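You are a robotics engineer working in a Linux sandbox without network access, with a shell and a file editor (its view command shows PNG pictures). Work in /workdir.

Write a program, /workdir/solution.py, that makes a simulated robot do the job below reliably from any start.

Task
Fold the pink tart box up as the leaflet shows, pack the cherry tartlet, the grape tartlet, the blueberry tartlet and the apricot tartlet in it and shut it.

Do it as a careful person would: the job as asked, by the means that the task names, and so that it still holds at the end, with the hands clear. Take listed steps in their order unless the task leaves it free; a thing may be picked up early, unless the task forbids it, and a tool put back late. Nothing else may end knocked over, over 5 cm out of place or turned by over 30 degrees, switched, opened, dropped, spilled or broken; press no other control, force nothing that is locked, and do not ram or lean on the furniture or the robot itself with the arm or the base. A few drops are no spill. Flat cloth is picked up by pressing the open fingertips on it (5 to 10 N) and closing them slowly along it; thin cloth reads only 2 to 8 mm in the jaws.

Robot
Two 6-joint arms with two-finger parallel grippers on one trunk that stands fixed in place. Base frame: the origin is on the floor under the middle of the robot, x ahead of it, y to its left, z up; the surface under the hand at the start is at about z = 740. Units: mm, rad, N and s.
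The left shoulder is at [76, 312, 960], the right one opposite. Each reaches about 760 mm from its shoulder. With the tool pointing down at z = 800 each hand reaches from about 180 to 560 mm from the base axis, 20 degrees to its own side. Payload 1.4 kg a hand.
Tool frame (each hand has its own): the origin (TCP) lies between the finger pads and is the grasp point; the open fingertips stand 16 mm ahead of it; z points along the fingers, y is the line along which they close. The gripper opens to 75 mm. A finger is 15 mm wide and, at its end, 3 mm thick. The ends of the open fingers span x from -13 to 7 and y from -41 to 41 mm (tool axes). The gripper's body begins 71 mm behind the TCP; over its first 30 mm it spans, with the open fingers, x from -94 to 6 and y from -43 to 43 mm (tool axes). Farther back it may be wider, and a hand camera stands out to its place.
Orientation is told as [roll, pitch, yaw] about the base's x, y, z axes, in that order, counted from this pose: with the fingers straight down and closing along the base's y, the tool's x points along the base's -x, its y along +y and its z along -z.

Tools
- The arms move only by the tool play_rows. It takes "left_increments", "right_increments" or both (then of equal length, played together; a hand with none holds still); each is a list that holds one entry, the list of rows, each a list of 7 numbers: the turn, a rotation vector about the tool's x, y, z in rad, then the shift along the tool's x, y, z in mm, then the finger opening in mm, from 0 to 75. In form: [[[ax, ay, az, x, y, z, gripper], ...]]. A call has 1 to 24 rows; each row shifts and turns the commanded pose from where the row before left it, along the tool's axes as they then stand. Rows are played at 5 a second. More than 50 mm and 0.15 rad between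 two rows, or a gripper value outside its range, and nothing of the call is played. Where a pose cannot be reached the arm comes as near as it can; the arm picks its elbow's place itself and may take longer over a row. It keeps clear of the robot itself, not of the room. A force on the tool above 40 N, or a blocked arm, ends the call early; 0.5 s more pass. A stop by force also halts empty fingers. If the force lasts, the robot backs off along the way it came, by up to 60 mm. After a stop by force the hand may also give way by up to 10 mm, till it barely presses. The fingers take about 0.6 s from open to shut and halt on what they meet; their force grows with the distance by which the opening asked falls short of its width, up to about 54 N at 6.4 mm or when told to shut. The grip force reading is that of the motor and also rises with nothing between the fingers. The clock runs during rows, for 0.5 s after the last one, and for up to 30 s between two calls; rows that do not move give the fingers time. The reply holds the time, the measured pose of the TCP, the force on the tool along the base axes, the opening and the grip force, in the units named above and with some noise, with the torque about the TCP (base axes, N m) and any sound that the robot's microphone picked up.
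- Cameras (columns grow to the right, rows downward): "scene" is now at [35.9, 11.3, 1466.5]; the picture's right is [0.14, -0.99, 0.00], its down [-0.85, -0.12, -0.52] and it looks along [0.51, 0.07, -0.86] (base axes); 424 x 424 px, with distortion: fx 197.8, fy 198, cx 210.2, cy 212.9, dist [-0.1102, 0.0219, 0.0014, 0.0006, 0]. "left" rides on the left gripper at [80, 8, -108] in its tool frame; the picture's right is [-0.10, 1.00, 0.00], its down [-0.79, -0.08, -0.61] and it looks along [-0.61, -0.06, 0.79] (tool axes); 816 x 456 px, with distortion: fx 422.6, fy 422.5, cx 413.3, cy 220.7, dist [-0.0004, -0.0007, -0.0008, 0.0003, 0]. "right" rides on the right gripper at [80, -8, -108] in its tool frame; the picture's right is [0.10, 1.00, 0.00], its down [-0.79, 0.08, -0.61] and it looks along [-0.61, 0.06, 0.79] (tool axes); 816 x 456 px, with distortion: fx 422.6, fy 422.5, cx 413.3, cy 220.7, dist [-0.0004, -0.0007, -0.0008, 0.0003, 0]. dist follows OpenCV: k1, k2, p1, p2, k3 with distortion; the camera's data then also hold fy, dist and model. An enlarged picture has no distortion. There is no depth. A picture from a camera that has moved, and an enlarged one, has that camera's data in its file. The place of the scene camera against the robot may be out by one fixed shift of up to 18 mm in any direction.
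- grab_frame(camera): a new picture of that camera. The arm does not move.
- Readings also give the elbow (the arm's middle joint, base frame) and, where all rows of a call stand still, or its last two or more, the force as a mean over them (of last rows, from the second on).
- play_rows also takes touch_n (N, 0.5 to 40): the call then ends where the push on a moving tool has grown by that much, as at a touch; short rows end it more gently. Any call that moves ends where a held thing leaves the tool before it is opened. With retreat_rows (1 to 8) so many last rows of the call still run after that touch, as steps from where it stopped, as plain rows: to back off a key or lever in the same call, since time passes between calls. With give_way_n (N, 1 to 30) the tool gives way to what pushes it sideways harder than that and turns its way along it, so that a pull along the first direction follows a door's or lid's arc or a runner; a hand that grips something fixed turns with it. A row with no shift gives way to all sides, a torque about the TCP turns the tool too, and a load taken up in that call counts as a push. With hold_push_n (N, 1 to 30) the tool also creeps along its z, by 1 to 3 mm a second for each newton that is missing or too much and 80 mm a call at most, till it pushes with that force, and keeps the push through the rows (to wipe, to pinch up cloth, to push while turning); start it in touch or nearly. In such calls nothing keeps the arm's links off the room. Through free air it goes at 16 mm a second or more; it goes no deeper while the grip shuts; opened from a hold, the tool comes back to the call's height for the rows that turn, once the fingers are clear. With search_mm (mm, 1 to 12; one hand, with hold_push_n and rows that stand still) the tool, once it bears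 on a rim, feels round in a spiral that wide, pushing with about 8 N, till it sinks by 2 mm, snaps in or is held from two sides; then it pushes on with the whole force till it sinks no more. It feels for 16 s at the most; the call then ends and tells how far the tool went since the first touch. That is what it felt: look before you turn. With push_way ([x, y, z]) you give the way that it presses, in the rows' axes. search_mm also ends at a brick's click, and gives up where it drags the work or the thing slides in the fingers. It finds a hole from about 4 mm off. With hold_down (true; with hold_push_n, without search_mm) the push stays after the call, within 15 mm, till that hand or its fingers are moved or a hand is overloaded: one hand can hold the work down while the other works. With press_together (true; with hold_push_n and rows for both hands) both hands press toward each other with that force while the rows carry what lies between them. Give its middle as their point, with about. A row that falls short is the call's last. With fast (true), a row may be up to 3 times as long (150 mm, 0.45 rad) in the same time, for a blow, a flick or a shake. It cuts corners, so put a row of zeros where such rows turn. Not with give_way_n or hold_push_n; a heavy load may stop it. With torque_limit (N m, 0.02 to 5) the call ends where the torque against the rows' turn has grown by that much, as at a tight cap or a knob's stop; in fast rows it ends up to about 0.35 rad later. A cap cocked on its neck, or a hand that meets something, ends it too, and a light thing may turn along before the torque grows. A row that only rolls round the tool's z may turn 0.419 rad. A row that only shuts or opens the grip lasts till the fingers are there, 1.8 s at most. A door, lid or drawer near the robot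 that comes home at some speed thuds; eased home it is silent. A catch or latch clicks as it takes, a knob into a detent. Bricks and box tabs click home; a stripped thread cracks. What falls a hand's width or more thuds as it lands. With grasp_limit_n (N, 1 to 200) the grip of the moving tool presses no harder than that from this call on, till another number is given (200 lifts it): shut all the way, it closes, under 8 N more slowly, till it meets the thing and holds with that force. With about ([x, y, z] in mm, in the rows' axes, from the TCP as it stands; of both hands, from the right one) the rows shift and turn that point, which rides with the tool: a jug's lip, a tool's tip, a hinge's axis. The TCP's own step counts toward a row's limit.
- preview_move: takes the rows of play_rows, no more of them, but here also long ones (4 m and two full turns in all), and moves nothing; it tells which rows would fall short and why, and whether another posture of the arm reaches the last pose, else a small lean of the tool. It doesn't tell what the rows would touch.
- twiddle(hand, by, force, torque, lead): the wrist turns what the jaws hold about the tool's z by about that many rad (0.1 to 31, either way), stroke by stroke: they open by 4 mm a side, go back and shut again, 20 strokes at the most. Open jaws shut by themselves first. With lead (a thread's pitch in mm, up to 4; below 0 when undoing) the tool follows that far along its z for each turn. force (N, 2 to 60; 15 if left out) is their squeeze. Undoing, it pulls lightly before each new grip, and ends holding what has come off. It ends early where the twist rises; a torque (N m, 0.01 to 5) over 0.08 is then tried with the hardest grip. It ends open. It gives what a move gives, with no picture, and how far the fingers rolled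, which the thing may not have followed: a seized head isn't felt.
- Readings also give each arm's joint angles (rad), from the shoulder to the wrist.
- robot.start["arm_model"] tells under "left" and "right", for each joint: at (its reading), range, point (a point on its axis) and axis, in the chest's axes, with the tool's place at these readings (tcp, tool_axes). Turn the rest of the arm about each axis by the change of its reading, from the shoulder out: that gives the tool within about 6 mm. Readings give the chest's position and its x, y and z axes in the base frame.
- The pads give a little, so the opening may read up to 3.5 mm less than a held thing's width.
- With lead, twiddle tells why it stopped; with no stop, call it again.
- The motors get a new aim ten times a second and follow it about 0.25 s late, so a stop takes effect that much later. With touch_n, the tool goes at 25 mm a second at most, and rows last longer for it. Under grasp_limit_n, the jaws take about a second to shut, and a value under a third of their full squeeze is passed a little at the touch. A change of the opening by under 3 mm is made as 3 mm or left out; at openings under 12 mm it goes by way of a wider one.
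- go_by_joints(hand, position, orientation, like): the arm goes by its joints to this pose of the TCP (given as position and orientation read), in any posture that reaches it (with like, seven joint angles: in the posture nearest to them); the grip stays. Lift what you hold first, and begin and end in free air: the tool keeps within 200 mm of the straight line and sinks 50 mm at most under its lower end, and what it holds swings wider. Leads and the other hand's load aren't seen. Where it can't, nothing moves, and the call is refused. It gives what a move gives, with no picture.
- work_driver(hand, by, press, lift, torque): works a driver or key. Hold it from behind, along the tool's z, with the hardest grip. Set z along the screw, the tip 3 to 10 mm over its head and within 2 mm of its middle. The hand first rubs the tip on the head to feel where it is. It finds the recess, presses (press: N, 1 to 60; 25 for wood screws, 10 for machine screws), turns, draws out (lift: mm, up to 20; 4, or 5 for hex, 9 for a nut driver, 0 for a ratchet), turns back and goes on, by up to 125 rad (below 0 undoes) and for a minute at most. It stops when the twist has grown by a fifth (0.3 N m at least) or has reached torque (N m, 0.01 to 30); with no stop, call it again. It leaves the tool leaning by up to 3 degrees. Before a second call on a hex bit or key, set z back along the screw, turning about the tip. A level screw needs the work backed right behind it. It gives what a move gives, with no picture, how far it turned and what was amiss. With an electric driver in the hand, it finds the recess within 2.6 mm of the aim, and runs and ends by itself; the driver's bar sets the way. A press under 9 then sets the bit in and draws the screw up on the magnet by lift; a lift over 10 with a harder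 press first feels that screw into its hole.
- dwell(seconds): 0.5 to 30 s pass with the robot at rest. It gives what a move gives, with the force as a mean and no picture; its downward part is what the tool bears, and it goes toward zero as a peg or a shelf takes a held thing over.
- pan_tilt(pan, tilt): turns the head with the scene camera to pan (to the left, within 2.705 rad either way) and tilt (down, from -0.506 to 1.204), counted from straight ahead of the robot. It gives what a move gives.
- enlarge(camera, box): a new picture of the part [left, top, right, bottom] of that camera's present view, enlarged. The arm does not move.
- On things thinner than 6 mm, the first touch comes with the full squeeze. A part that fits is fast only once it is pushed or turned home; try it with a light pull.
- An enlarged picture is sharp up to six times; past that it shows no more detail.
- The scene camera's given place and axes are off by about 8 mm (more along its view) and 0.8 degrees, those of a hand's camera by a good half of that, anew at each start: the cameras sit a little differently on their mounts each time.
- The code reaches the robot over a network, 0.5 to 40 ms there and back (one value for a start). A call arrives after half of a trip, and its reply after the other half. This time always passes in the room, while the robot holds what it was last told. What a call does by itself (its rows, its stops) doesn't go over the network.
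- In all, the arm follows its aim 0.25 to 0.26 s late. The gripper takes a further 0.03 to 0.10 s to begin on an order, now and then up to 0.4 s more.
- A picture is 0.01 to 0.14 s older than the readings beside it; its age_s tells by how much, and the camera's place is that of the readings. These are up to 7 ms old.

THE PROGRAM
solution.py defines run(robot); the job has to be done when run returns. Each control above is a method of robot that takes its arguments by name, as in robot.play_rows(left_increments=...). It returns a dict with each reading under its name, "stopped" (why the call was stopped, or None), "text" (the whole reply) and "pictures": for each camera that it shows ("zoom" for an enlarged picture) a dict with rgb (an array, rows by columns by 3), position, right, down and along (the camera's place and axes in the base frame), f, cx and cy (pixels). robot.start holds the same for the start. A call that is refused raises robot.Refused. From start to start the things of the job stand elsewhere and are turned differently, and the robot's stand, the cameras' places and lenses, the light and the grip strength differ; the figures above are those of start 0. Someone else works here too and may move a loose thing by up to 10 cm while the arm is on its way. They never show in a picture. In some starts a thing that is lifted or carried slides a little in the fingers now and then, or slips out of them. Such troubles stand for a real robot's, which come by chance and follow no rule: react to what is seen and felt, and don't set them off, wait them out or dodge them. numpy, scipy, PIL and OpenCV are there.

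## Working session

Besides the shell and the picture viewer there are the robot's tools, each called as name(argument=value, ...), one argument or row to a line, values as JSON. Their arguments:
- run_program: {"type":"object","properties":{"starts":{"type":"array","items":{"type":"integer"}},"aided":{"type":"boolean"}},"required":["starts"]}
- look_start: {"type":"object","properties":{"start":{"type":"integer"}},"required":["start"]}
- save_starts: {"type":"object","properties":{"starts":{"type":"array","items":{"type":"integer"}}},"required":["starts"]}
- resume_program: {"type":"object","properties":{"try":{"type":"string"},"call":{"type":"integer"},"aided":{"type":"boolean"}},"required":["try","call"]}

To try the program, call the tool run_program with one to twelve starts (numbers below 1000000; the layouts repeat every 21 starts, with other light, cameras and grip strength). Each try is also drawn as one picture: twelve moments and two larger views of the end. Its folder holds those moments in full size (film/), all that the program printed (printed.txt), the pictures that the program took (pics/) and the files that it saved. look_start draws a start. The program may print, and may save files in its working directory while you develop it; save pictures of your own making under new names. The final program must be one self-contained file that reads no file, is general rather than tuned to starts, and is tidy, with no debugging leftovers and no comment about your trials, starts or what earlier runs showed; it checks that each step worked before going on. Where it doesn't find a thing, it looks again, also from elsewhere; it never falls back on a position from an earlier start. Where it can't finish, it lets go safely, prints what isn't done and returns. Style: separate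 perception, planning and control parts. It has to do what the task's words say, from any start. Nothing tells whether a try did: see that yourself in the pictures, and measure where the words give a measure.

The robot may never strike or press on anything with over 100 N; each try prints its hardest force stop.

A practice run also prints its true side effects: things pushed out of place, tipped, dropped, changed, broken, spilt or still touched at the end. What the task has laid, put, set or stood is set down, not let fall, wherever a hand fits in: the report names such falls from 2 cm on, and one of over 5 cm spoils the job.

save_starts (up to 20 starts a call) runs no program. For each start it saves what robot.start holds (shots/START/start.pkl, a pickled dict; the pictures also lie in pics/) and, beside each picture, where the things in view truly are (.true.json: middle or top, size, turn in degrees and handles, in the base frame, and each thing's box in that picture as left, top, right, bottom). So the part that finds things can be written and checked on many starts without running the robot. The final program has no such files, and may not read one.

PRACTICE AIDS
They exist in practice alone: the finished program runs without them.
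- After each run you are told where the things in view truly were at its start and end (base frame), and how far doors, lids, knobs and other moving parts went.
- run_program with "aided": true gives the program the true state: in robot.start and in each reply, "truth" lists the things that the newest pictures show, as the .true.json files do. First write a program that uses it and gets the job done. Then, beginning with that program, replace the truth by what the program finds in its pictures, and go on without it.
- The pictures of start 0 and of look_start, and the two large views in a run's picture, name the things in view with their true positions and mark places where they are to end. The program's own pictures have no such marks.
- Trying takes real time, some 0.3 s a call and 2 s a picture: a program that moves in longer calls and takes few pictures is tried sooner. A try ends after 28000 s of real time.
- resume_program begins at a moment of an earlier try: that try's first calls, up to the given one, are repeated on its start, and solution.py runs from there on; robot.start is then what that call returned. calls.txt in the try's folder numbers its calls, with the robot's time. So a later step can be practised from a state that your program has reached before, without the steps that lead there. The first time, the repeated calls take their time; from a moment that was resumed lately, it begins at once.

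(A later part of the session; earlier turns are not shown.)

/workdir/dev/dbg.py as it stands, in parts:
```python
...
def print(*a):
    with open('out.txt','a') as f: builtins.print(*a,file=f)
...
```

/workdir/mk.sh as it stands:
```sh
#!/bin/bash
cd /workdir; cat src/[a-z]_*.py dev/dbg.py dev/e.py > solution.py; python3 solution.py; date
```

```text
The box is folded, packed and shut.

start 219: the program ran to its end; ended at 1036 s after 638 calls; force stops 0; side effects: none; picture: runs/106_start219/film.png
truly, at the start (base frame, mm): pink tart box middle [460.0, -91.0, 742.0], turned 180.0 degrees; cherry tartlet middle [421.0, 183.0, 762.0], turned 53.0 degrees; pink tart box inside top [460.0, -93.0, 743.0], turned 180.0 degrees; grape tartlet middle [473.0, 252.0, 762.0], turned 76.0 degrees; blueberry tartlet middle [341.0, 244.0, 762.0], turned 99.0 degrees; apricot tartlet middle [394.0, 312.0, 762.0], turned 122.0 degrees; pink tart box right side middle [354.0, -91.0, 742.0], turned to -0.0 degrees (shut 90.0, open 0.0); pink tart box right front ear middle [354.0, 21.0, 741.0], turned to 0.0 degrees (shut 90.0, open 0.0); pink tart box right back ear middle [354.0, -202.0, 742.0], turned to -0.0 degrees (shut 90.0, open 0.0); pastry board middle [407.0, 248.0, 746.0], turned 53.0 degrees; pink tart box front wall middle [460.0, 20.0, 741.0], turned to 0.0 degrees (shut 90.0, open 0.0); pink tart box back wall middle [460.0, -203.0, 742.0], turned to -0.0 degrees (shut 90.0, open 0.0); pink tart box wall top middle [460.0, 48.0, 741.0], turned to -0.0 degrees (shut 90.0, open 0.0); pink tart box inner wall middle [460.0, 75.0, 741.0], turned to -0.0 degrees (shut 90.0, open 0.0); pink tart box right lid wing middle [364.0, -312.0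, 741.0], turned to 0.0 degrees (shut 90.0, open 0.0); pink tart box left side middle [566.0, -91.0, 742.0], turned to -0.0 degrees (shut 90.0, open 0.0)
truly, at the end (base frame, mm): pink tart box middle [376.0, -136.0, 741.0], turned 179.0 degrees; pink tart box inside top [376.0, -138.0, 743.0], turned 179.0 degrees; pink tart box right back ear middle [321.0, -219.0, 766.0], turned to 89.5 degrees (shut 90.0, open 0.0); pink tart box back wall middle [375.0, -224.0, 766.0], turned to 87.6 degrees (shut 90.0, open 0.0); pastry board middle [407.0, 248.0, 746.0], turned 53.0 degrees; pink tart box right lid wing middle [300.0, -140.0, 768.0], turned to 94.7 degrees (shut 90.0, open 0.0); pink tart box right side middle [294.0, -135.0, 766.0], turned to 90.3 degrees (shut 90.0, open 0.0); pink tart box lid middle [376.0, -143.0, 787.0], turned to 94.7 degrees (shut 90.0, open 0.0); pink tart box left lid wing middle [452.0, -142.0, 768.0], turned to 91.0 degrees (shut 90.0, open 0.0); pink tart box left side middle [457.0, -137.0, 766.0], turned to 89.7 degrees (shut 90.0, open 0.0); pink tart box right front ear middle [325.0, -52.0, 766.0], turned to 89.6 degrees (shut 90.0, open 0.0); pink tart box wall top middle [377.0, -53.0, 790.0], turned to 91.7 degrees (shut 90.0, open 0.0); pink tart box lid flap middle [377.0, -61.0, 764.0], turned to 85.0 degrees (shut 90.0, open 0.0); pink tart box inner wall middle [377.0, -57.0, 766.0], turned to 87.5 degrees (shut 90.0, open 0.0)
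truly, parts that move: pink tart box right side turns from 90 (shut) to 0 (open) degrees: -0 at the start, -0 to 161.6 on the way, 90.3 at the end; pink tart box right front ear turns from 90 (shut) to 0 (open) degrees: 0 at the start, -78.9 to 152.8 on the way, 89.6 at the end; pink tart box right back ear turns from 90 (shut) to 0 (open) degrees: -0 at the start, -78.9 to 152.7 on the way, 89.5 at the end; pink tart box front wall turns from 90 (shut) to 0 (open) degrees: 0 at the start, 0 to 91.2 on the way, 89.4 at the end; pink tart box back wall turns from 90 (shut) to 0 (open) degrees: -0 at the start, -0.8 to 90.5 on the way, 87.6 at the end; pink tart box wall top turns from 90 (shut) to 0 (open) degrees: -0 at the start, -0.2 to 98.4 on the way, 91.7 at the end; pink tart box inner wall turns from 90 (shut) to 0 (open) degrees: -0 at the start, -0 to 110.7 on the way, 87.5 at the end; pink tart box right lid wing turns from 90 (shut) to 0 (open) degrees: 0 at the start, 0 to 164.4 on the way, 94.7 at the end
The box is folded, packed and shut.

start 220: the program ran to its end; ended at 1078 s after 687 calls; force stops 0; side effects: none; picture: runs/106_start220/film.png
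truly, at the start (base frame, mm): pink tart box middle [410.0, -191.0, 742.0], turned 180.0 degrees; cherry tartlet middle [483.0, 240.0, 762.0], turned -174.0 degrees; pink tart box inside top [410.0, -193.0, 743.0], turned 180.0 degrees; grape tartlet middle [397.0, 231.0, 762.0], turned -151.0 degrees; blueberry tartlet middle [493.0, 140.0, 762.0], turned -128.0 degrees; apricot tartlet middle [407.0, 132.0, 762.0], turned -105.0 degrees; pink tart box right front ear middle [304.0, -79.0, 741.0], turned to 0.0 degrees (shut 90.0, open 0.0); pink tart box right side middle [304.0, -191.0, 742.0], turned to -0.0 degrees (shut 90.0, open 0.0); pink tart box front wall middle [410.0, -80.0, 741.0], turned to 0.0 degrees (shut 90.0, open 0.0); pink tart box wall top middle [410.0, -52.0, 741.0], turned to -0.0 degrees (shut 90.0, open 0.0); pink tart box inner wall middle [410.0, -25.0, 741.0], turned to -0.0 degrees (shut 90.0, open 0.0); pink tart box left front ear middle [516.0, -79.0, 741.0], turned to 0.0 degrees (shut 90.0, open 0.0); pink tart box right back ear middle [304.0, -302.0, 742.0], turned to -0.0 degrees (shut 90.0, open 0.0); pink tart box left side middle [516.0, -191.0, 742.0], turned to -0.0 degrees (shut 90.0, open 0.0); pink tart box back wall middle [410.0, -303.0, 742.0], turned to -0.0 degrees (shut 90.0, open 0.0); pink tart box left back ear middle [516.0, -302.0, 742.0], turned to -0.0 degrees (shut 90.0, open 0.0)
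truly, at the end (base frame, mm): pink tart box middle [376.0, -129.0, 741.0], turned 178.0 degrees; pink tart box inside top [375.0, -131.0, 743.0], turned 178.0 degrees; pink tart box right back ear middle [319.0, -210.0, 766.0], turned to 89.4 degrees (shut 90.0, open 0.0); pink tart box back wall middle [372.0, -216.0, 766.0], turned to 87.6 degrees (shut 90.0, open 0.0); pink tart box right lid wing middle [299.0, -131.0, 768.0], turned to 91.8 degrees (shut 90.0, open 0.0); pink tart box right side middle [294.0, -126.0, 766.0], turned to 90.1 degrees (shut 90.0, open 0.0); pink tart box lid middle [375.0, -136.0, 787.0], turned to 94.7 degrees (shut 90.0, open 0.0); pastry board middle [445.0, 186.0, 746.0], turned -174.0 degrees; pink tart box left lid wing middle [452.0, -136.0, 768.0], turned to 90.5 degrees (shut 90.0, open 0.0); pink tart box left side middle [457.0, -132.0, 766.0], turned to 90.0 degrees (shut 90.0, open 0.0); pink tart box right front ear middle [326.0, -44.0, 766.0], turned to 89.6 degrees (shut 90.0, open 0.0); pink tart box wall top middle [379.0, -45.0, 790.0], turned to 91.5 degrees (shut 90.0, open 0.0); pink tart box lid flap middle [378.0, -54.0, 764.0], turned to 84.9 degrees (shut 90.0, open 0.0); pink tart box inner wall middle [379.0, -49.0, 766.0], turned to 87.7 degrees (shut 90.0, open 0.0)
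truly, parts that move: pink tart box right front ear turns from 90 (shut) to 0 (open) degrees: 0 at the start, -78.9 to 156 on the way, 89.6 at the end; pink tart box right side turns from 90 (shut) to 0 (open) degrees: -0 at the start, -0 to 161.6 on the way, 90.1 at the end; pink tart box front wall turns from 90 (shut) to 0 (open) degrees: 0 at the start, 0 to 91.3 on the way, 89.4 at the end; pink tart box wall top turns from 90 (shut) to 0 (open) degrees: -0 at the start, -0.2 to 98.3 on the way, 91.5 at the end; pink tart box inner wall turns from 90 (shut) to 0 (open) degrees: -0 at the start, -0 to 110.4 on the way, 87.7 at the end; pink tart box left front ear turns from 90 (shut) to 0 (open) degrees: 0 at the start, -20.6 to 152.7 on the way, 89.6 at the end; pink tart box right back ear turns from 90 (shut) to 0 (open) degrees: -0 at the start, -78.9 to 157.1 on the way, 89.4 at the end; pink tart box left side turns from 90 (shut) to 0 (open) degrees: -0 at the start, -0 to 143.6 on the way, 90 at the end
The box is folded, packed and shut.

start 221: the program ran to its end; ended at 1209 s after 747 calls; force stops 1, the hardest at 40 N; side effects: none; picture: runs/106_start221/film.png
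truly, at the start (base frame, mm): pink tart box middle [360.0, -191.0, 742.0], turned 180.0 degrees; cherry tartlet middle [347.0, 256.0, 762.0], turned 153.0 degrees; pink tart box inside top [360.0, -193.0, 743.0], turned 180.0 degrees; grape tartlet middle [270.0, 295.0, 762.0], turned 176.0 degrees; blueberry tartlet middle [301.0, 167.0, 762.0], turned -161.0 degrees; apricot tartlet middle [225.0, 206.0, 762.0], turned -138.0 degrees; pastry board middle [286.0, 231.0, 746.0], turned 153.0 degrees; pink tart box right front ear middle [254.0, -79.0, 741.0], turned to 0.0 degrees (shut 90.0, open 0.0); pink tart box front wall middle [360.0, -80.0, 741.0], turned to 0.0 degrees (shut 90.0, open 0.0); pink tart box wall top middle [360.0, -52.0, 741.0], turned to -0.0 degrees (shut 90.0, open 0.0); pink tart box inner wall middle [360.0, -25.0, 741.0], turned to -0.0 degrees (shut 90.0, open 0.0); pink tart box right side middle [254.0, -191.0, 742.0], turned to -0.0 degrees (shut 90.0, open 0.0); pink tart box left front ear middle [466.0, -79.0, 741.0], turned to 0.0 degrees (shut 90.0, open 0.0); pink tart box right back ear middle [254.0, -302.0, 742.0], turned to -0.0 degrees (shut 90.0, open 0.0); pink tart box left side middle [466.0, -191.0, 742.0], turned to -0.0 degrees (shut 90.0, open 0.0); pink tart box back wall middle [360.0, -303.0, 742.0], turned to -0.0 degrees (shut 90.0, open 0.0)
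truly, at the end (base frame, mm): pink tart box middle [378.0, -136.0, 741.0], turned 178.0 degrees; pastry board middle [290.0, 235.0, 746.0], turned 152.0 degrees; pink tart box right back ear middle [321.0, -217.0, 766.0], turned to 89.4 degrees (shut 90.0, open 0.0); pink tart box back wall middle [375.0, -223.0, 766.0], turned to 87.6 degrees (shut 90.0, open 0.0); pink tart box right lid wing middle [303.0, -138.0, 768.0], turned to 96.5 degrees (shut 90.0, open 0.0); pink tart box right side middle [297.0, -133.0, 766.0], turned to 90.1 degrees (shut 90.0, open 0.0); pink tart box lid middle [378.0, -143.0, 787.0], turned to 94.7 degrees (shut 90.0, open 0.0); pink tart box left lid wing middle [455.0, -143.0, 768.0], turned to 90.4 degrees (shut 90.0, open 0.0); pink tart box left side middle [460.0, -138.0, 766.0], turned to 89.6 degrees (shut 90.0, open 0.0); pink tart box wall top middle [381.0, -52.0, 791.0], turned to 90.5 degrees (shut 90.0, open 0.0); pink tart box lid flap middle [381.0, -60.0, 764.0], turned to 85.0 degrees (shut 90.0, open 0.0); pink tart box inner wall middle [381.0, -56.0, 766.0], turned to 88.6 degrees (shut 90.0, open 0.0); pink tart box front wall middle [381.0, -49.0, 766.0], turned to 89.4 degrees (shut 90.0, open 0.0)
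truly, parts that move: pink tart box right front ear turns from 90 (shut) to 0 (open) degrees: 0 at the start, -78.2 to 157.6 on the way, 89.6 at the end; pink tart box front wall turns from 90 (shut) to 0 (open) degrees: 0 at the start, 0 to 91.2 on the way, 89.4 at the end; pink tart box wall top turns from 90 (shut) to 0 (open) degrees: -0 at the start, -0.2 to 98.4 on the way, 90.5 at the end; pink tart box inner wall turns from 90 (shut) to 0 (open) degrees: -0 at the start, -0 to 110.8 on the way, 88.6 at the end; pink tart box right side turns from 90 (shut) to 0 (open) degrees: -0 at the start, -0 to 161.1 on the way, 90.1 at the end; pink tart box left front ear turns from 90 (shut) to 0 (open) degrees: 0 at the start, -16.9 to 152 on the way, 89.6 at the end; pink tart box right back ear turns from 90 (shut) to 0 (open) degrees: -0 at the start, -78.2 to 152.9 on the way, 89.4 at the end; pink tart box left side turns from 90 (shut) to 0 (open) degrees: -0 at the start, -0 to 142.3 on the way, 89.6 at the end
Folding the far side: a move was cut short (stopped in row 12 (right hand): the force on the tool passed its limit at 40 N (the readings are from after the stop); the commanded pose is now the measured one).
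Moving the grape tartlet: the fingers did not close on it.
Moving the grape tartlet: the fingers did not close on it.
The box is folded, packed and shut.

start 222: the program ran to its end; ended at 1089 s after 676 calls; force stops 0; side effects: none; picture: runs/106_start222/film.png
truly, at the start (base frame, mm): pink tart box middle [510.0, -142.0, 742.0], turned 180.0 degrees; cherry tartlet middle [628.0, 162.0, 762.0], turned 96.0 degrees; pink tart box inside top [510.0, -143.0, 743.0], turned 180.0 degrees; grape tartlet middle [619.0, 248.0, 762.0], turned 119.0 degrees; blueberry tartlet middle [528.0, 151.0, 762.0], turned 142.0 degrees; apricot tartlet middle [519.0, 237.0, 762.0], turned 165.0 degrees; pink tart box right front ear middle [404.0, -29.0, 741.0], turned to 0.0 degrees (shut 90.0, open 0.0); pink tart box right side middle [404.0, -141.0, 742.0], turned to -0.0 degrees (shut 90.0, open 0.0); pink tart box right back ear middle [404.0, -252.0, 742.0], turned to -0.0 degrees (shut 90.0, open 0.0); pink tart box front wall middle [510.0, -30.0, 741.0], turned to 0.0 degrees (shut 90.0, open 0.0); pink tart box wall top middle [510.0, -2.0, 741.0], turned to -0.0 degrees (shut 90.0, open 0.0); pink tart box inner wall middle [510.0, 25.0, 741.0], turned to -0.0 degrees (shut 90.0, open 0.0); pink tart box back wall middle [510.0, -253.0, 742.0], turned to -0.0 degrees (shut 90.0, open 0.0); pink tart box right lid wing middle [414.0, -362.0, 741.0], turned to 0.0 degrees (shut 90.0, open 0.0); pink tart box left front ear middle [616.0, -29.0, 741.0], turned to 0.0 degrees (shut 90.0, open 0.0); pink tart box left side middle [616.0, -142.0, 742.0], turned to -0.0 degrees (shut 90.0, open 0.0)
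truly, at the end (base frame, mm): pink tart box middle [374.0, -139.0, 741.0], turned 179.0 degrees; pink tart box right back ear middle [319.0, -221.0, 766.0], turned to 89.4 degrees (shut 90.0, open 0.0); pink tart box back wall middle [373.0, -227.0, 766.0], turned to 87.4 degrees (shut 90.0, open 0.0); pink tart box right lid wing middle [298.0, -141.0, 772.0], turned to 92.4 degrees (shut 90.0, open 0.0); pink tart box right side middle [293.0, -138.0, 766.0], turned to 89.8 degrees (shut 90.0, open 0.0); pink tart box lid middle [374.0, -146.0, 791.0], turned to 92.4 degrees (shut 90.0, open 0.0); pink tart box left lid wing middle [451.0, -144.0, 772.0], turned to 90.3 degrees (shut 90.0, open 0.0); pink tart box left side middle [456.0, -140.0, 766.0], turned to 89.5 degrees (shut 90.0, open 0.0); pink tart box right front ear middle [323.0, -55.0, 766.0], turned to 89.6 degrees (shut 90.0, open 0.0); pink tart box wall top middle [376.0, -55.0, 790.0], turned to 90.7 degrees (shut 90.0, open 0.0); pink tart box lid flap middle [376.0, -64.0, 771.0], turned to 87.2 degrees (shut 90.0, open 0.0); pink tart box inner wall middle [376.0, -59.0, 766.0], turned to 88.5 degrees (shut 90.0, open 0.0)
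truly, parts that move: pink tart box right front ear turns from 90 (shut) to 0 (open) degrees: 0 at the start, -77 to 153.9 on the way, 89.6 at the end; pink tart box right side turns from 90 (shut) to 0 (open) degrees: -0 at the start, -0 to 160.7 on the way, 89.8 at the end; pink tart box right back ear turns from 90 (shut) to 0 (open) degrees: -0 at the start, -76.9 to 150.6 on the way, 89.4 at the end; pink tart box front wall turns from 90 (shut) to 0 (open) degrees: 0 at the start, -0.9 to 90.9 on the way, 89.4 at the end; pink tart box wall top turns from 90 (shut) to 0 (open) degrees: -0 at the start, -0.2 to 97.9 on the way, 90.7 at the end; pink tart box inner wall turns from 90 (shut) to 0 (open) degrees: -0 at the start, -0 to 110.8 on the way, 88.5 at the end; pink tart box back wall turns from 90 (shut) to 0 (open) degrees: -0 at the start, -0.8 to 90.5 on the way, 87.4 at the end; pink tart box right lid wing turns from 90 (shut) to 0 (open) degrees: 0 at the start, 0 to 161.1 on the way, 92.4 at the end
The box is folded, packed and shut.

start 223: the program ran to its end; ended at 1107 s after 692 calls; force stops 1, the hardest at 40 N; side effects: none; picture: runs/106_start223/film.png
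truly, at the start (base frame, mm): pink tart box middle [510.0, -141.0, 742.0], turned 180.0 degrees; cherry tartlet middle [547.0, 182.0, 762.0], turned 100.0 degrees; pink tart box inside top [510.0, -143.0, 743.0], turned 180.0 degrees; grape tartlet middle [532.0, 267.0, 762.0], turned 123.0 degrees; blueberry tartlet middle [448.0, 165.0, 762.0], turned 146.0 degrees; apricot tartlet middle [433.0, 249.0, 762.0], turned 169.0 degrees; pink tart box right front ear middle [404.0, -29.0, 741.0], turned to 0.0 degrees (shut 90.0, open 0.0); pink tart box right side middle [404.0, -141.0, 742.0], turned to -0.0 degrees (shut 90.0, open 0.0); pink tart box front wall middle [510.0, -30.0, 741.0], turned to 0.0 degrees (shut 90.0, open 0.0); pink tart box right back ear middle [404.0, -252.0, 742.0], turned to -0.0 degrees (shut 90.0, open 0.0); pink tart box wall top middle [510.0, -2.0, 741.0], turned to -0.0 degrees (shut 90.0, open 0.0); pink tart box inner wall middle [510.0, 25.0, 741.0], turned to -0.0 degrees (shut 90.0, open 0.0); pastry board middle [490.0, 216.0, 746.0], turned 100.0 degrees; pink tart box back wall middle [510.0, -253.0, 742.0], turned to -0.0 degrees (shut 90.0, open 0.0); pink tart box right lid wing middle [414.0, -362.0, 741.0], turned to 0.0 degrees (shut 90.0, open 0.0); pink tart box left front ear middle [616.0, -29.0, 741.0], turned to 0.0 degrees (shut 90.0, open 0.0)
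truly, at the end (base frame, mm): pink tart box middle [370.0, -138.0, 741.0], turned 178.0 degrees; pink tart box right back ear middle [313.0, -220.0, 766.0], turned to 89.4 degrees (shut 90.0, open 0.0); pink tart box back wall middle [367.0, -226.0, 766.0], turned to 87.7 degrees (shut 90.0, open 0.0); pink tart box right lid wing middle [295.0, -140.0, 768.0], turned to 95.1 degrees (shut 90.0, open 0.0); pink tart box right side middle [289.0, -136.0, 766.0], turned to 89.6 degrees (shut 90.0, open 0.0); pink tart box lid middle [370.0, -145.0, 787.0], turned to 94.6 degrees (shut 90.0, open 0.0); pastry board middle [490.0, 216.0, 746.0], turned 100.0 degrees; pink tart box left lid wing middle [447.0, -146.0, 768.0], turned to 90.5 degrees (shut 90.0, open 0.0); pink tart box left side middle [452.0, -141.0, 766.0], turned to 89.6 degrees (shut 90.0, open 0.0); pink tart box right front ear middle [321.0, -53.0, 766.0], turned to 89.6 degrees (shut 90.0, open 0.0); pink tart box wall top middle [373.0, -55.0, 790.0], turned to 91.1 degrees (shut 90.0, open 0.0); pink tart box lid flap middle [373.0, -63.0, 764.0], turned to 85.1 degrees (shut 90.0, open 0.0); pink tart box inner wall middle [373.0, -59.0, 766.0], turned to 88.0 degrees (shut 90.0, open 0.0)
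truly, parts that move: pink tart box right front ear turns from 90 (shut) to 0 (open) degrees: 0 at the start, -78.8 to 153.9 on the way, 89.6 at the end; pink tart box right side turns from 90 (shut) to 0 (open) degrees: -0 at the start, -0 to 161 on the way, 89.6 at the end; pink tart box front wall turns from 90 (shut) to 0 (open) degrees: 0 at the start, -0.1 to 90.7 on the way, 89.4 at the end; pink tart box right back ear turns from 90 (shut) to 0 (open) degrees: -0 at the start, -78.8 to 153.2 on the way, 89.4 at the end; pink tart box wall top turns from 90 (shut) to 0 (open) degrees: -0 at the start, -0.2 to 98.4 on the way, 91.1 at the end; pink tart box inner wall turns from 90 (shut) to 0 (open) degrees: -0 at the start, -0 to 110.6 on the way, 88 at the end; pink tart box back wall turns from 90 (shut) to 0 (open) degrees: -0 at the start, -0.7 to 90.5 on the way, 87.7 at the end; pink tart box right lid wing turns from 90 (shut) to 0 (open) degrees: 0 at the start, 0 to 165.1 on the way, 95.1 at the end
Folding the near side: a move was cut short (stopped in row 2 (right hand): the force on the tool passed its limit at 40 N (the readings are from after the stop); the commanded pose is now the measured one).
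The box is folded, packed and shut.

start 224: the program ran to its end; ended at 1198 s after 753 calls; force stops 0; side effects: none; picture: runs/106_start224/film.png
truly, at the start (base frame, mm): pink tart box middle [410.0, -241.0, 742.0], turned 180.0 degrees; cherry tartlet middle [373.0, 181.0, 762.0], turned 164.0 degrees; pink tart box inside top [410.0, -243.0, 743.0], turned 180.0 degrees; grape tartlet middle [290.0, 205.0, 762.0], turned -173.0 degrees; blueberry tartlet middle [345.0, 85.0, 762.0], turned -150.0 degrees; apricot tartlet middle [262.0, 109.0, 762.0], turned -127.0 degrees; pastry board middle [317.0, 145.0, 746.0], turned 164.0 degrees; pink tart box right front ear middle [304.0, -129.0, 741.0], turned to 0.0 degrees (shut 90.0, open 0.0); pink tart box right side middle [304.0, -241.0, 742.0], turned to -0.0 degrees (shut 90.0, open 0.0); pink tart box front wall middle [410.0, -130.0, 741.0], turned to 0.0 degrees (shut 90.0, open 0.0); pink tart box wall top middle [410.0, -102.0, 741.0], turned to -0.0 degrees (shut 90.0, open 0.0); pink tart box inner wall middle [410.0, -75.0, 741.0], turned to -0.0 degrees (shut 90.0, open 0.0); pink tart box left front ear middle [516.0, -129.0, 741.0], turned to 0.0 degrees (shut 90.0, open 0.0); pink tart box right back ear middle [304.0, -352.0, 742.0], turned to -0.0 degrees (shut 90.0, open 0.0); pink tart box left side middle [516.0, -242.0, 742.0], turned to -0.0 degrees (shut 90.0, open 0.0); pink tart box back wall middle [410.0, -353.0, 742.0], turned to -0.0 degrees (shut 90.0, open 0.0)
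truly, at the end (base frame, mm): pink tart box middle [383.0, -194.0, 741.0], turned 175.0 degrees; pink tart box inside top [383.0, -195.0, 743.0], turned 175.0 degrees; pink tart box right back ear middle [323.0, -272.0, 766.0], turned to 89.5 degrees (shut 90.0, open 0.0); pink tart box back wall middle [376.0, -281.0, 766.0], turned to 87.6 degrees (shut 90.0, open 0.0); pink tart box right lid wing middle [308.0, -192.0, 768.0], turned to 97.0 degrees (shut 90.0, open 0.0); pink tart box right side middle [302.0, -187.0, 766.0], turned to 90.4 degrees (shut 90.0, open 0.0); pink tart box lid middle [383.0, -201.0, 787.0], turned to 94.7 degrees (shut 90.0, open 0.0); pastry board middle [317.0, 145.0, 746.0], turned 164.0 degrees; pink tart box left lid wing middle [459.0, -205.0, 768.0], turned to 91.0 degrees (shut 90.0, open 0.0); pink tart box left side middle [465.0, -201.0, 766.0], turned to 89.6 degrees (shut 90.0, open 0.0); pink tart box wall top middle [390.0, -111.0, 790.0], turned to 92.0 degrees (shut 90.0, open 0.0); pink tart box lid flap middle [389.0, -119.0, 764.0], turned to 85.0 degrees (shut 90.0, open 0.0); pink tart box inner wall middle [390.0, -114.0, 766.0], turned to 87.1 degrees (shut 90.0, open 0.0); pink tart box front wall middle [390.0, -107.0, 766.0], turned to 89.4 degrees (shut 90.0, open 0.0)
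truly, parts that move: pink tart box right front ear turns from 90 (shut) to 0 (open) degrees: 0 at the start, -78.9 to 156.9 on the way, 89.6 at the end; pink tart box right side turns from 90 (shut) to 0 (open) degrees: -0 at the start, -0 to 161.5 on the way, 90.4 at the end; pink tart box front wall turns from 90 (shut) to 0 (open) degrees: 0 at the start, 0 to 90.8 on the way, 89.4 at the end; pink tart box wall top turns from 90 (shut) to 0 (open) degrees: -0 at the start, -0.2 to 98.2 on the way, 92 at the end; pink tart box inner wall turns from 90 (shut) to 0 (open) degrees: -0 at the start, -0 to 110.9 on the way, 87.1 at the end; pink tart box left front ear turns from 90 (shut) to 0 (open) degrees: 0 at the start, -21.5 to 154.5 on the way, 89.6 at the end; pink tart box right back ear turns from 90 (shut) to 0 (open) degrees: -0 at the start, -78.9 to 151.1 on the way, 89.5 at the end; pink tart box left side turns from 90 (shut) to 0 (open) degrees: -0 at the start, -0 to 144.1 on the way, 89.6 at the end
The box is folded, packed and shut.
```

```bash
cd /workdir && cp solution.py bak/solution_106_final.py && ls runs/106_start222 runs/106_start222/film && ls runs/106_start222/pics | tail -24 && tail -45 runs/106_start222/calls.txt | cut -c1-110
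```

```text
runs/106_start222:
calls.txt
film
film.png
pics
printed.txt
solution.py

runs/106_start222/film:
00_0s.png
01_32s.png
02_81s.png
03_125s.png
04_177s.png
05_250s.png
06_394s.png
07_545s.png
08_675s.png
09_790s.png
10_975s.png
11_1089s.png
638_left.json
638_left.png
640_left.json
640_left.png
644_left.json
644_left.png
655_left.json
655_left.png
662_left.json
662_left.png
665_zoom.json
665_zoom.png
667_left.json
667_left.png
701_left.json
701_left.png
704_left.json
704_left.png
711_left.json
711_left.png
717_left.json
717_left.png
733_zoom.json
733_zoom.png
632 1032.1 s play_rows
633 1032.8 s play_rows
634 1033.6 s play_rows
635 1034.7 s play_rows
636 1036.0 s play_rows
637 1041.1 s play_rows
638 1041.8 s play_rows
639 1042.5 s play_rows
640 1043.2 s play_rows
641 1044.0 s play_rows
642 1044.7 s play_rows
643 1045.4 s play_rows
644 1046.1 s play_rows
645 1046.1 s grab_frame
646 1047.2 s play_rows
647 1051.0 s play_rows
648 1051.0 s grab_frame
649 1052.3 s play_rows
650 1053.1 s play_rows
651 1053.8 s play_rows
652 1054.5 s play_rows
653 1055.3 s play_rows
654 1056.0 s play_rows
655 1056.0 s grab_frame
656 1056.9 s play_rows
657 1057.7 s play_rows
658 1058.4 s play_rows
659 1059.1 s play_rows
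660 1060.4 s play_rows
661 1060.4 s grab_frame
662 1062.0 s play_rows
663 1062.7 s play_rows
664 1063.6 s play_rows
665 1064.4 s play_rows
666 1065.1 s play_rows
667 1065.8 s play_rows
668 1066.6 s play_rows
669 1067.4 s play_rows
670 1068.2 s play_rows
671 1073.7 s dwell
672 1076.2 s play_rows
673 1081.7 s dwell
674 1085.8 s play_rows
675 1088.5 s play_rows
676 1088.5 s enlarge
```

View /workdir/runs/106_start222/film.png

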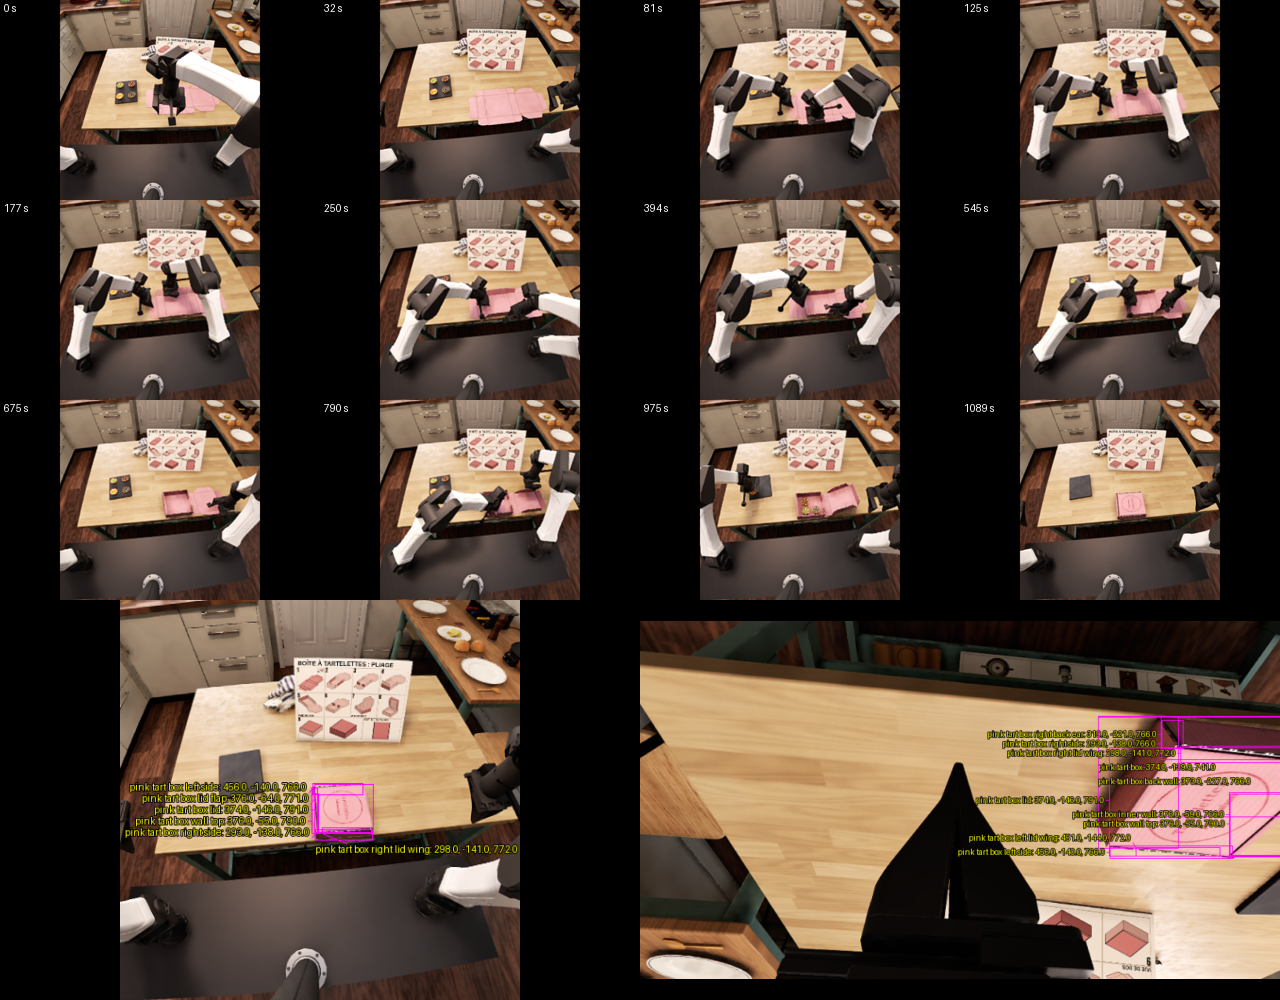

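```bash
cd /workdir && cat dev/sheet.py; cat > tmp/packed.py <<'EOF'
import sys,glob,re,cv2,numpy as np
def tile(d):
    calls=[l.split() for l in open(d+'/calls.txt') if l[0].isdigit()]
    zs=sorted(glob.glob(d+'/pics/*_zoom.png'),key=lambda f:int(re.search(r'/(\d+)_',f[len(d):]).group(1)))
    def tarts(f):
        h=cv2.cvtColor(cv2.imread(f),cv2.COLOR_BGR2HSV); return h
    return zs
rows=[]
for d in sys.argv[1:]:
    zs=tile(d); print(d[-3:],[z.split('/')[-1][:3] for z in zs[-5:]])
    ims=[cv2.resize(cv2.imread(z),(260,260),interpolation=cv2.INTER_AREA) for z in zs[-2:]]
    cv2.putText(ims[0],d[-3:],(5,22),0,0.7,(255,255,255),2); rows.append(np.hstack(ims))
while len(rows)%3: rows.append(rows[0]*0)
cv2.imwrite('tmp/a.png',np.vstack([np.hstack(rows[i:i+3]) for i in range(0,len(rows),3)]))
EOF
python3 tmp/packed.py runs/106_*
```

```text
import sys,glob,cv2,numpy as np
# sheet.py cols scale files...
cols,sc=int(sys.argv[1]),float(sys.argv[2]); ims=[]
for f in sys.argv[3:]:
    im=cv2.imread(f); w,h=int(816*sc),int(456*sc); k=min(w/im.shape[1],h/im.shape[0]); im=cv2.resize(im,None,fx=k,fy=k,interpolation=cv2.INTER_AREA)
    o=np.zeros((h,w,3),np.uint8); o[:im.shape[0],:im.shape[1]]=im[:h,:w]
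    cv2.putText(o,f.split('/')[-1][:-4],(3,12),0,0.42,(0,255,255),1); ims.append(o)
while len(ims)%cols: ims.append(ims[0]*0)
cv2.imwrite('/workdir/tmp/a.png',np.vstack([np.hstack(ims[i:i+cols]) for i in range(0,len(ims),cols)]))
213 ['512', '547', '564', '664', '768']
214 ['579', '613', '633', '732', '801']
215 ['507', '542', '556', '665', '737']
216 ['497', '529', '547', '653', '733']
217 ['549', '580', '594', '703', '781']
218 ['495', '531', '549', '657', '724']
219 ['473', '509', '522', '624', '694']
220 ['514', '549', '565', '663', '744']
221 ['570', '588', '628', '744', '805']
222 ['512', '548', '565', '665', '733']
223 ['521', '554', '569', '668', '750']
224 ['546', '581', '601', '696', '813']
```

View /workdir/tmp/a.png

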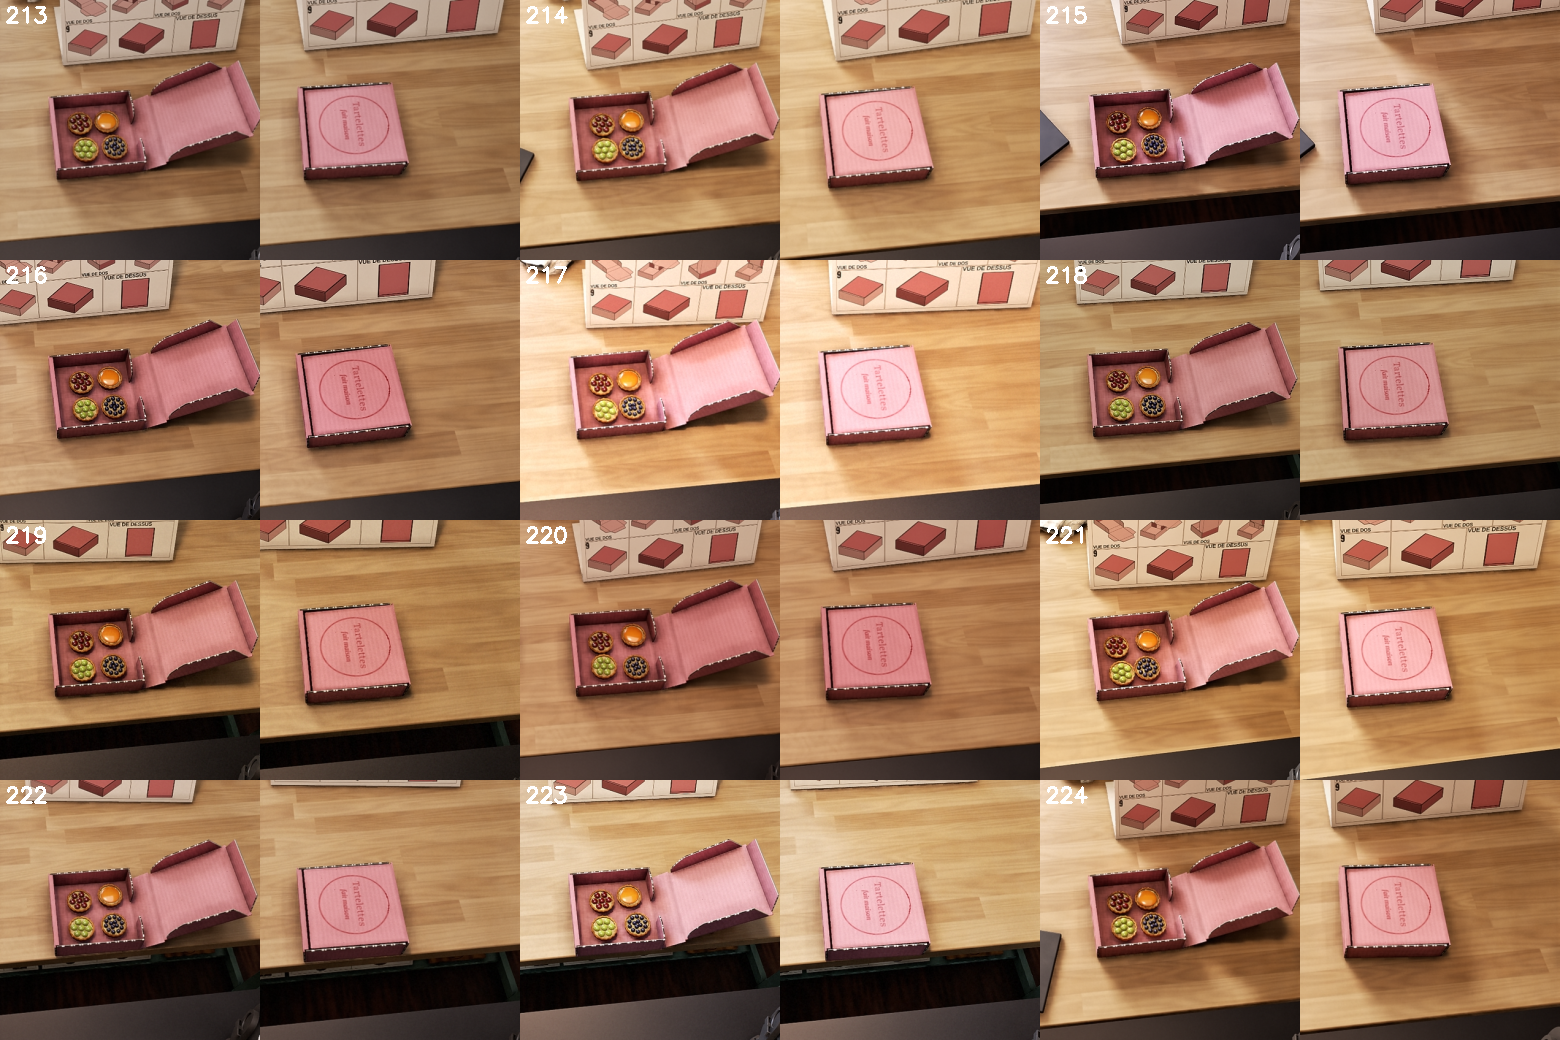

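```bash
cd /workdir && ls runs/106_start221/pics | grep png | sed 's/.png//' | awk -F_ '$1>=628 && $1<=744' | tr '\n' ' '; python3 dev/sheet.py 4 0.47 $(ls runs/106_start221/pics/*.png | awk -F'[/_]' '$5>=640 && $5<=700')
```

```text
628_zoom 630_left 634_left 645_left 647_left 650_left 654_left 664_left 669_left 671_left 675_left 684_left 695_left 697_left 701_left 717_left 719_left 723_left 734_left 741_left 744_zoom 
```

View /workdir/tmp/a.png

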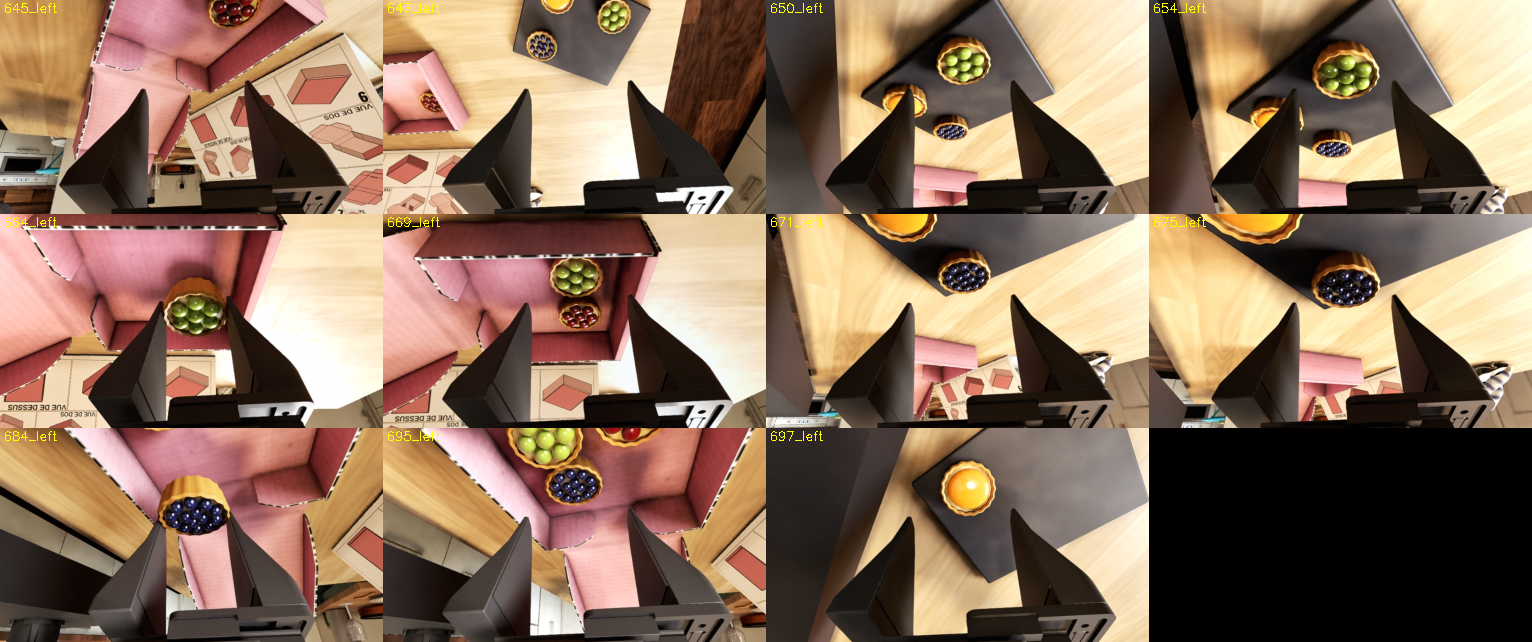

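```bash
cd /workdir && python3 dev/sheet.py 4 0.47 $(ls runs/106_start221/pics/*.png | awk -F'[/_]' '$5>=606 && $5<=640'); sed -n '555,605p' runs/106_start221/calls.txt | awk '{printf "%s:%s:%s ", $1,$2,substr($4,1,4)}'
```

```text
555:928.8:play 556:930.7:play 557:932.5:play 558:932.5:grab 559:938.9:play 560:938.9:grab 561:940.3:play 562:941.0:play 563:941.0:grab 564:942.2:play 565:942.9:play 566:943.6:play 567:945.0:play 568:947.3:play 569:949.2:play 570:951.1:play 571:953.3:play 572:954.0:go_b 573:957.0:play 574:957.0:enla 575:962.6:play 576:962.7:grab 577:964.0:play 578:964.8:play 579:965.5:play 580:965.5:grab 581:966.6:play 582:967.4:play 583:968.1:play 584:969.4:play 585:976.1:play 586:978.1:play 587:980.0:play 588:982.2:play 589:982.9:go_b 590:986.5:play 591:986.5:grab 592:990.1:play 593:990.1:grab 594:996.4:play 595:996.4:grab 596:997.8:play 597:998.5:play 598:999.2:play 599:999.3:grab 600:1000.4:play 601:1001.1:play 602:1002.1:play 603:1003.4:play 604:1005.7:play 605:1007.0:play 
```

View /workdir/tmp/a.png

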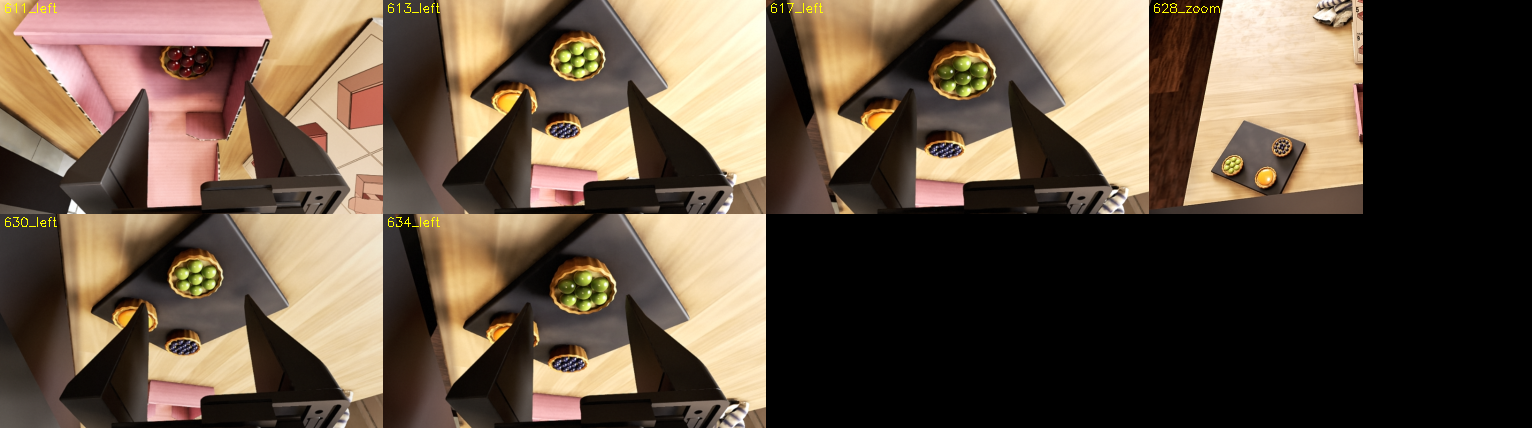

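```bash
cd /workdir && python3 dev/sheet.py 4 0.47 $(ls runs/106_start224/pics/*.png | awk -F'[/_]' '$5>=697')
```

```text
(no output)
```

View /workdir/tmp/a.png

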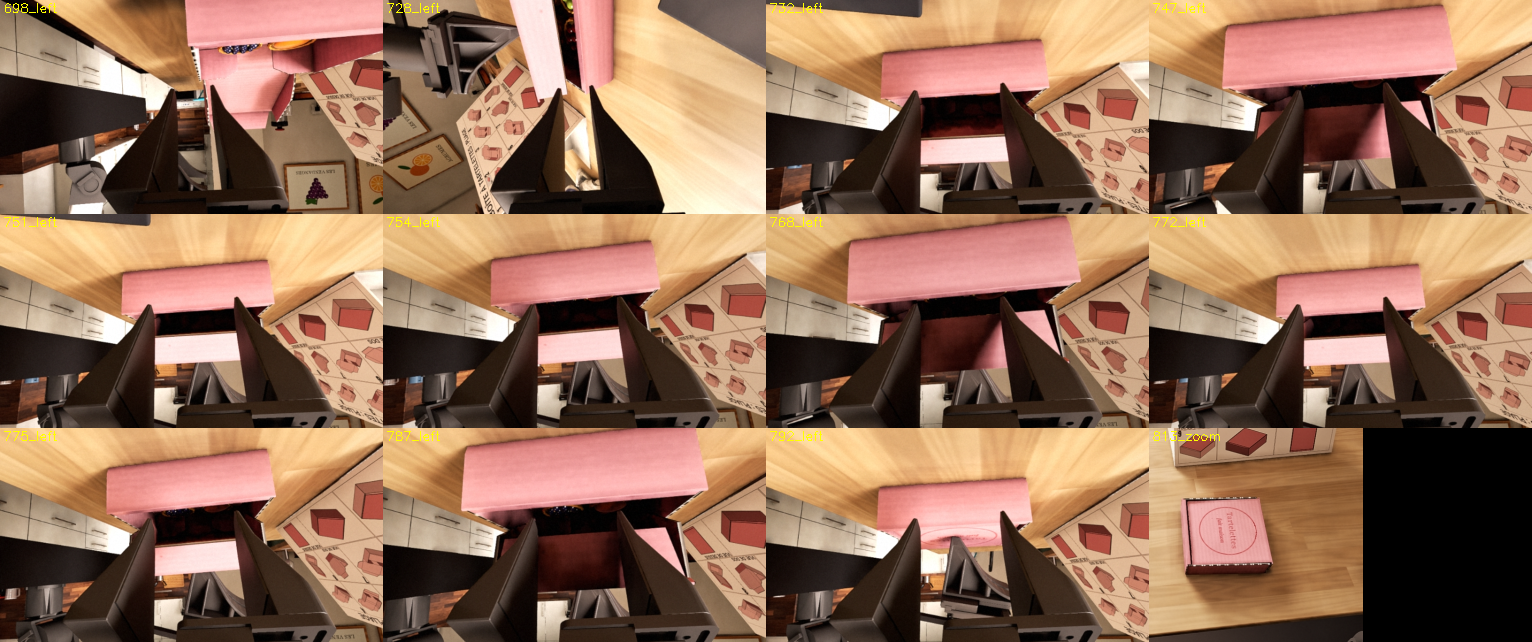

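```bash
cd /workdir && ./mk.sh
```

```text
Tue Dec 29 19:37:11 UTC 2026
```

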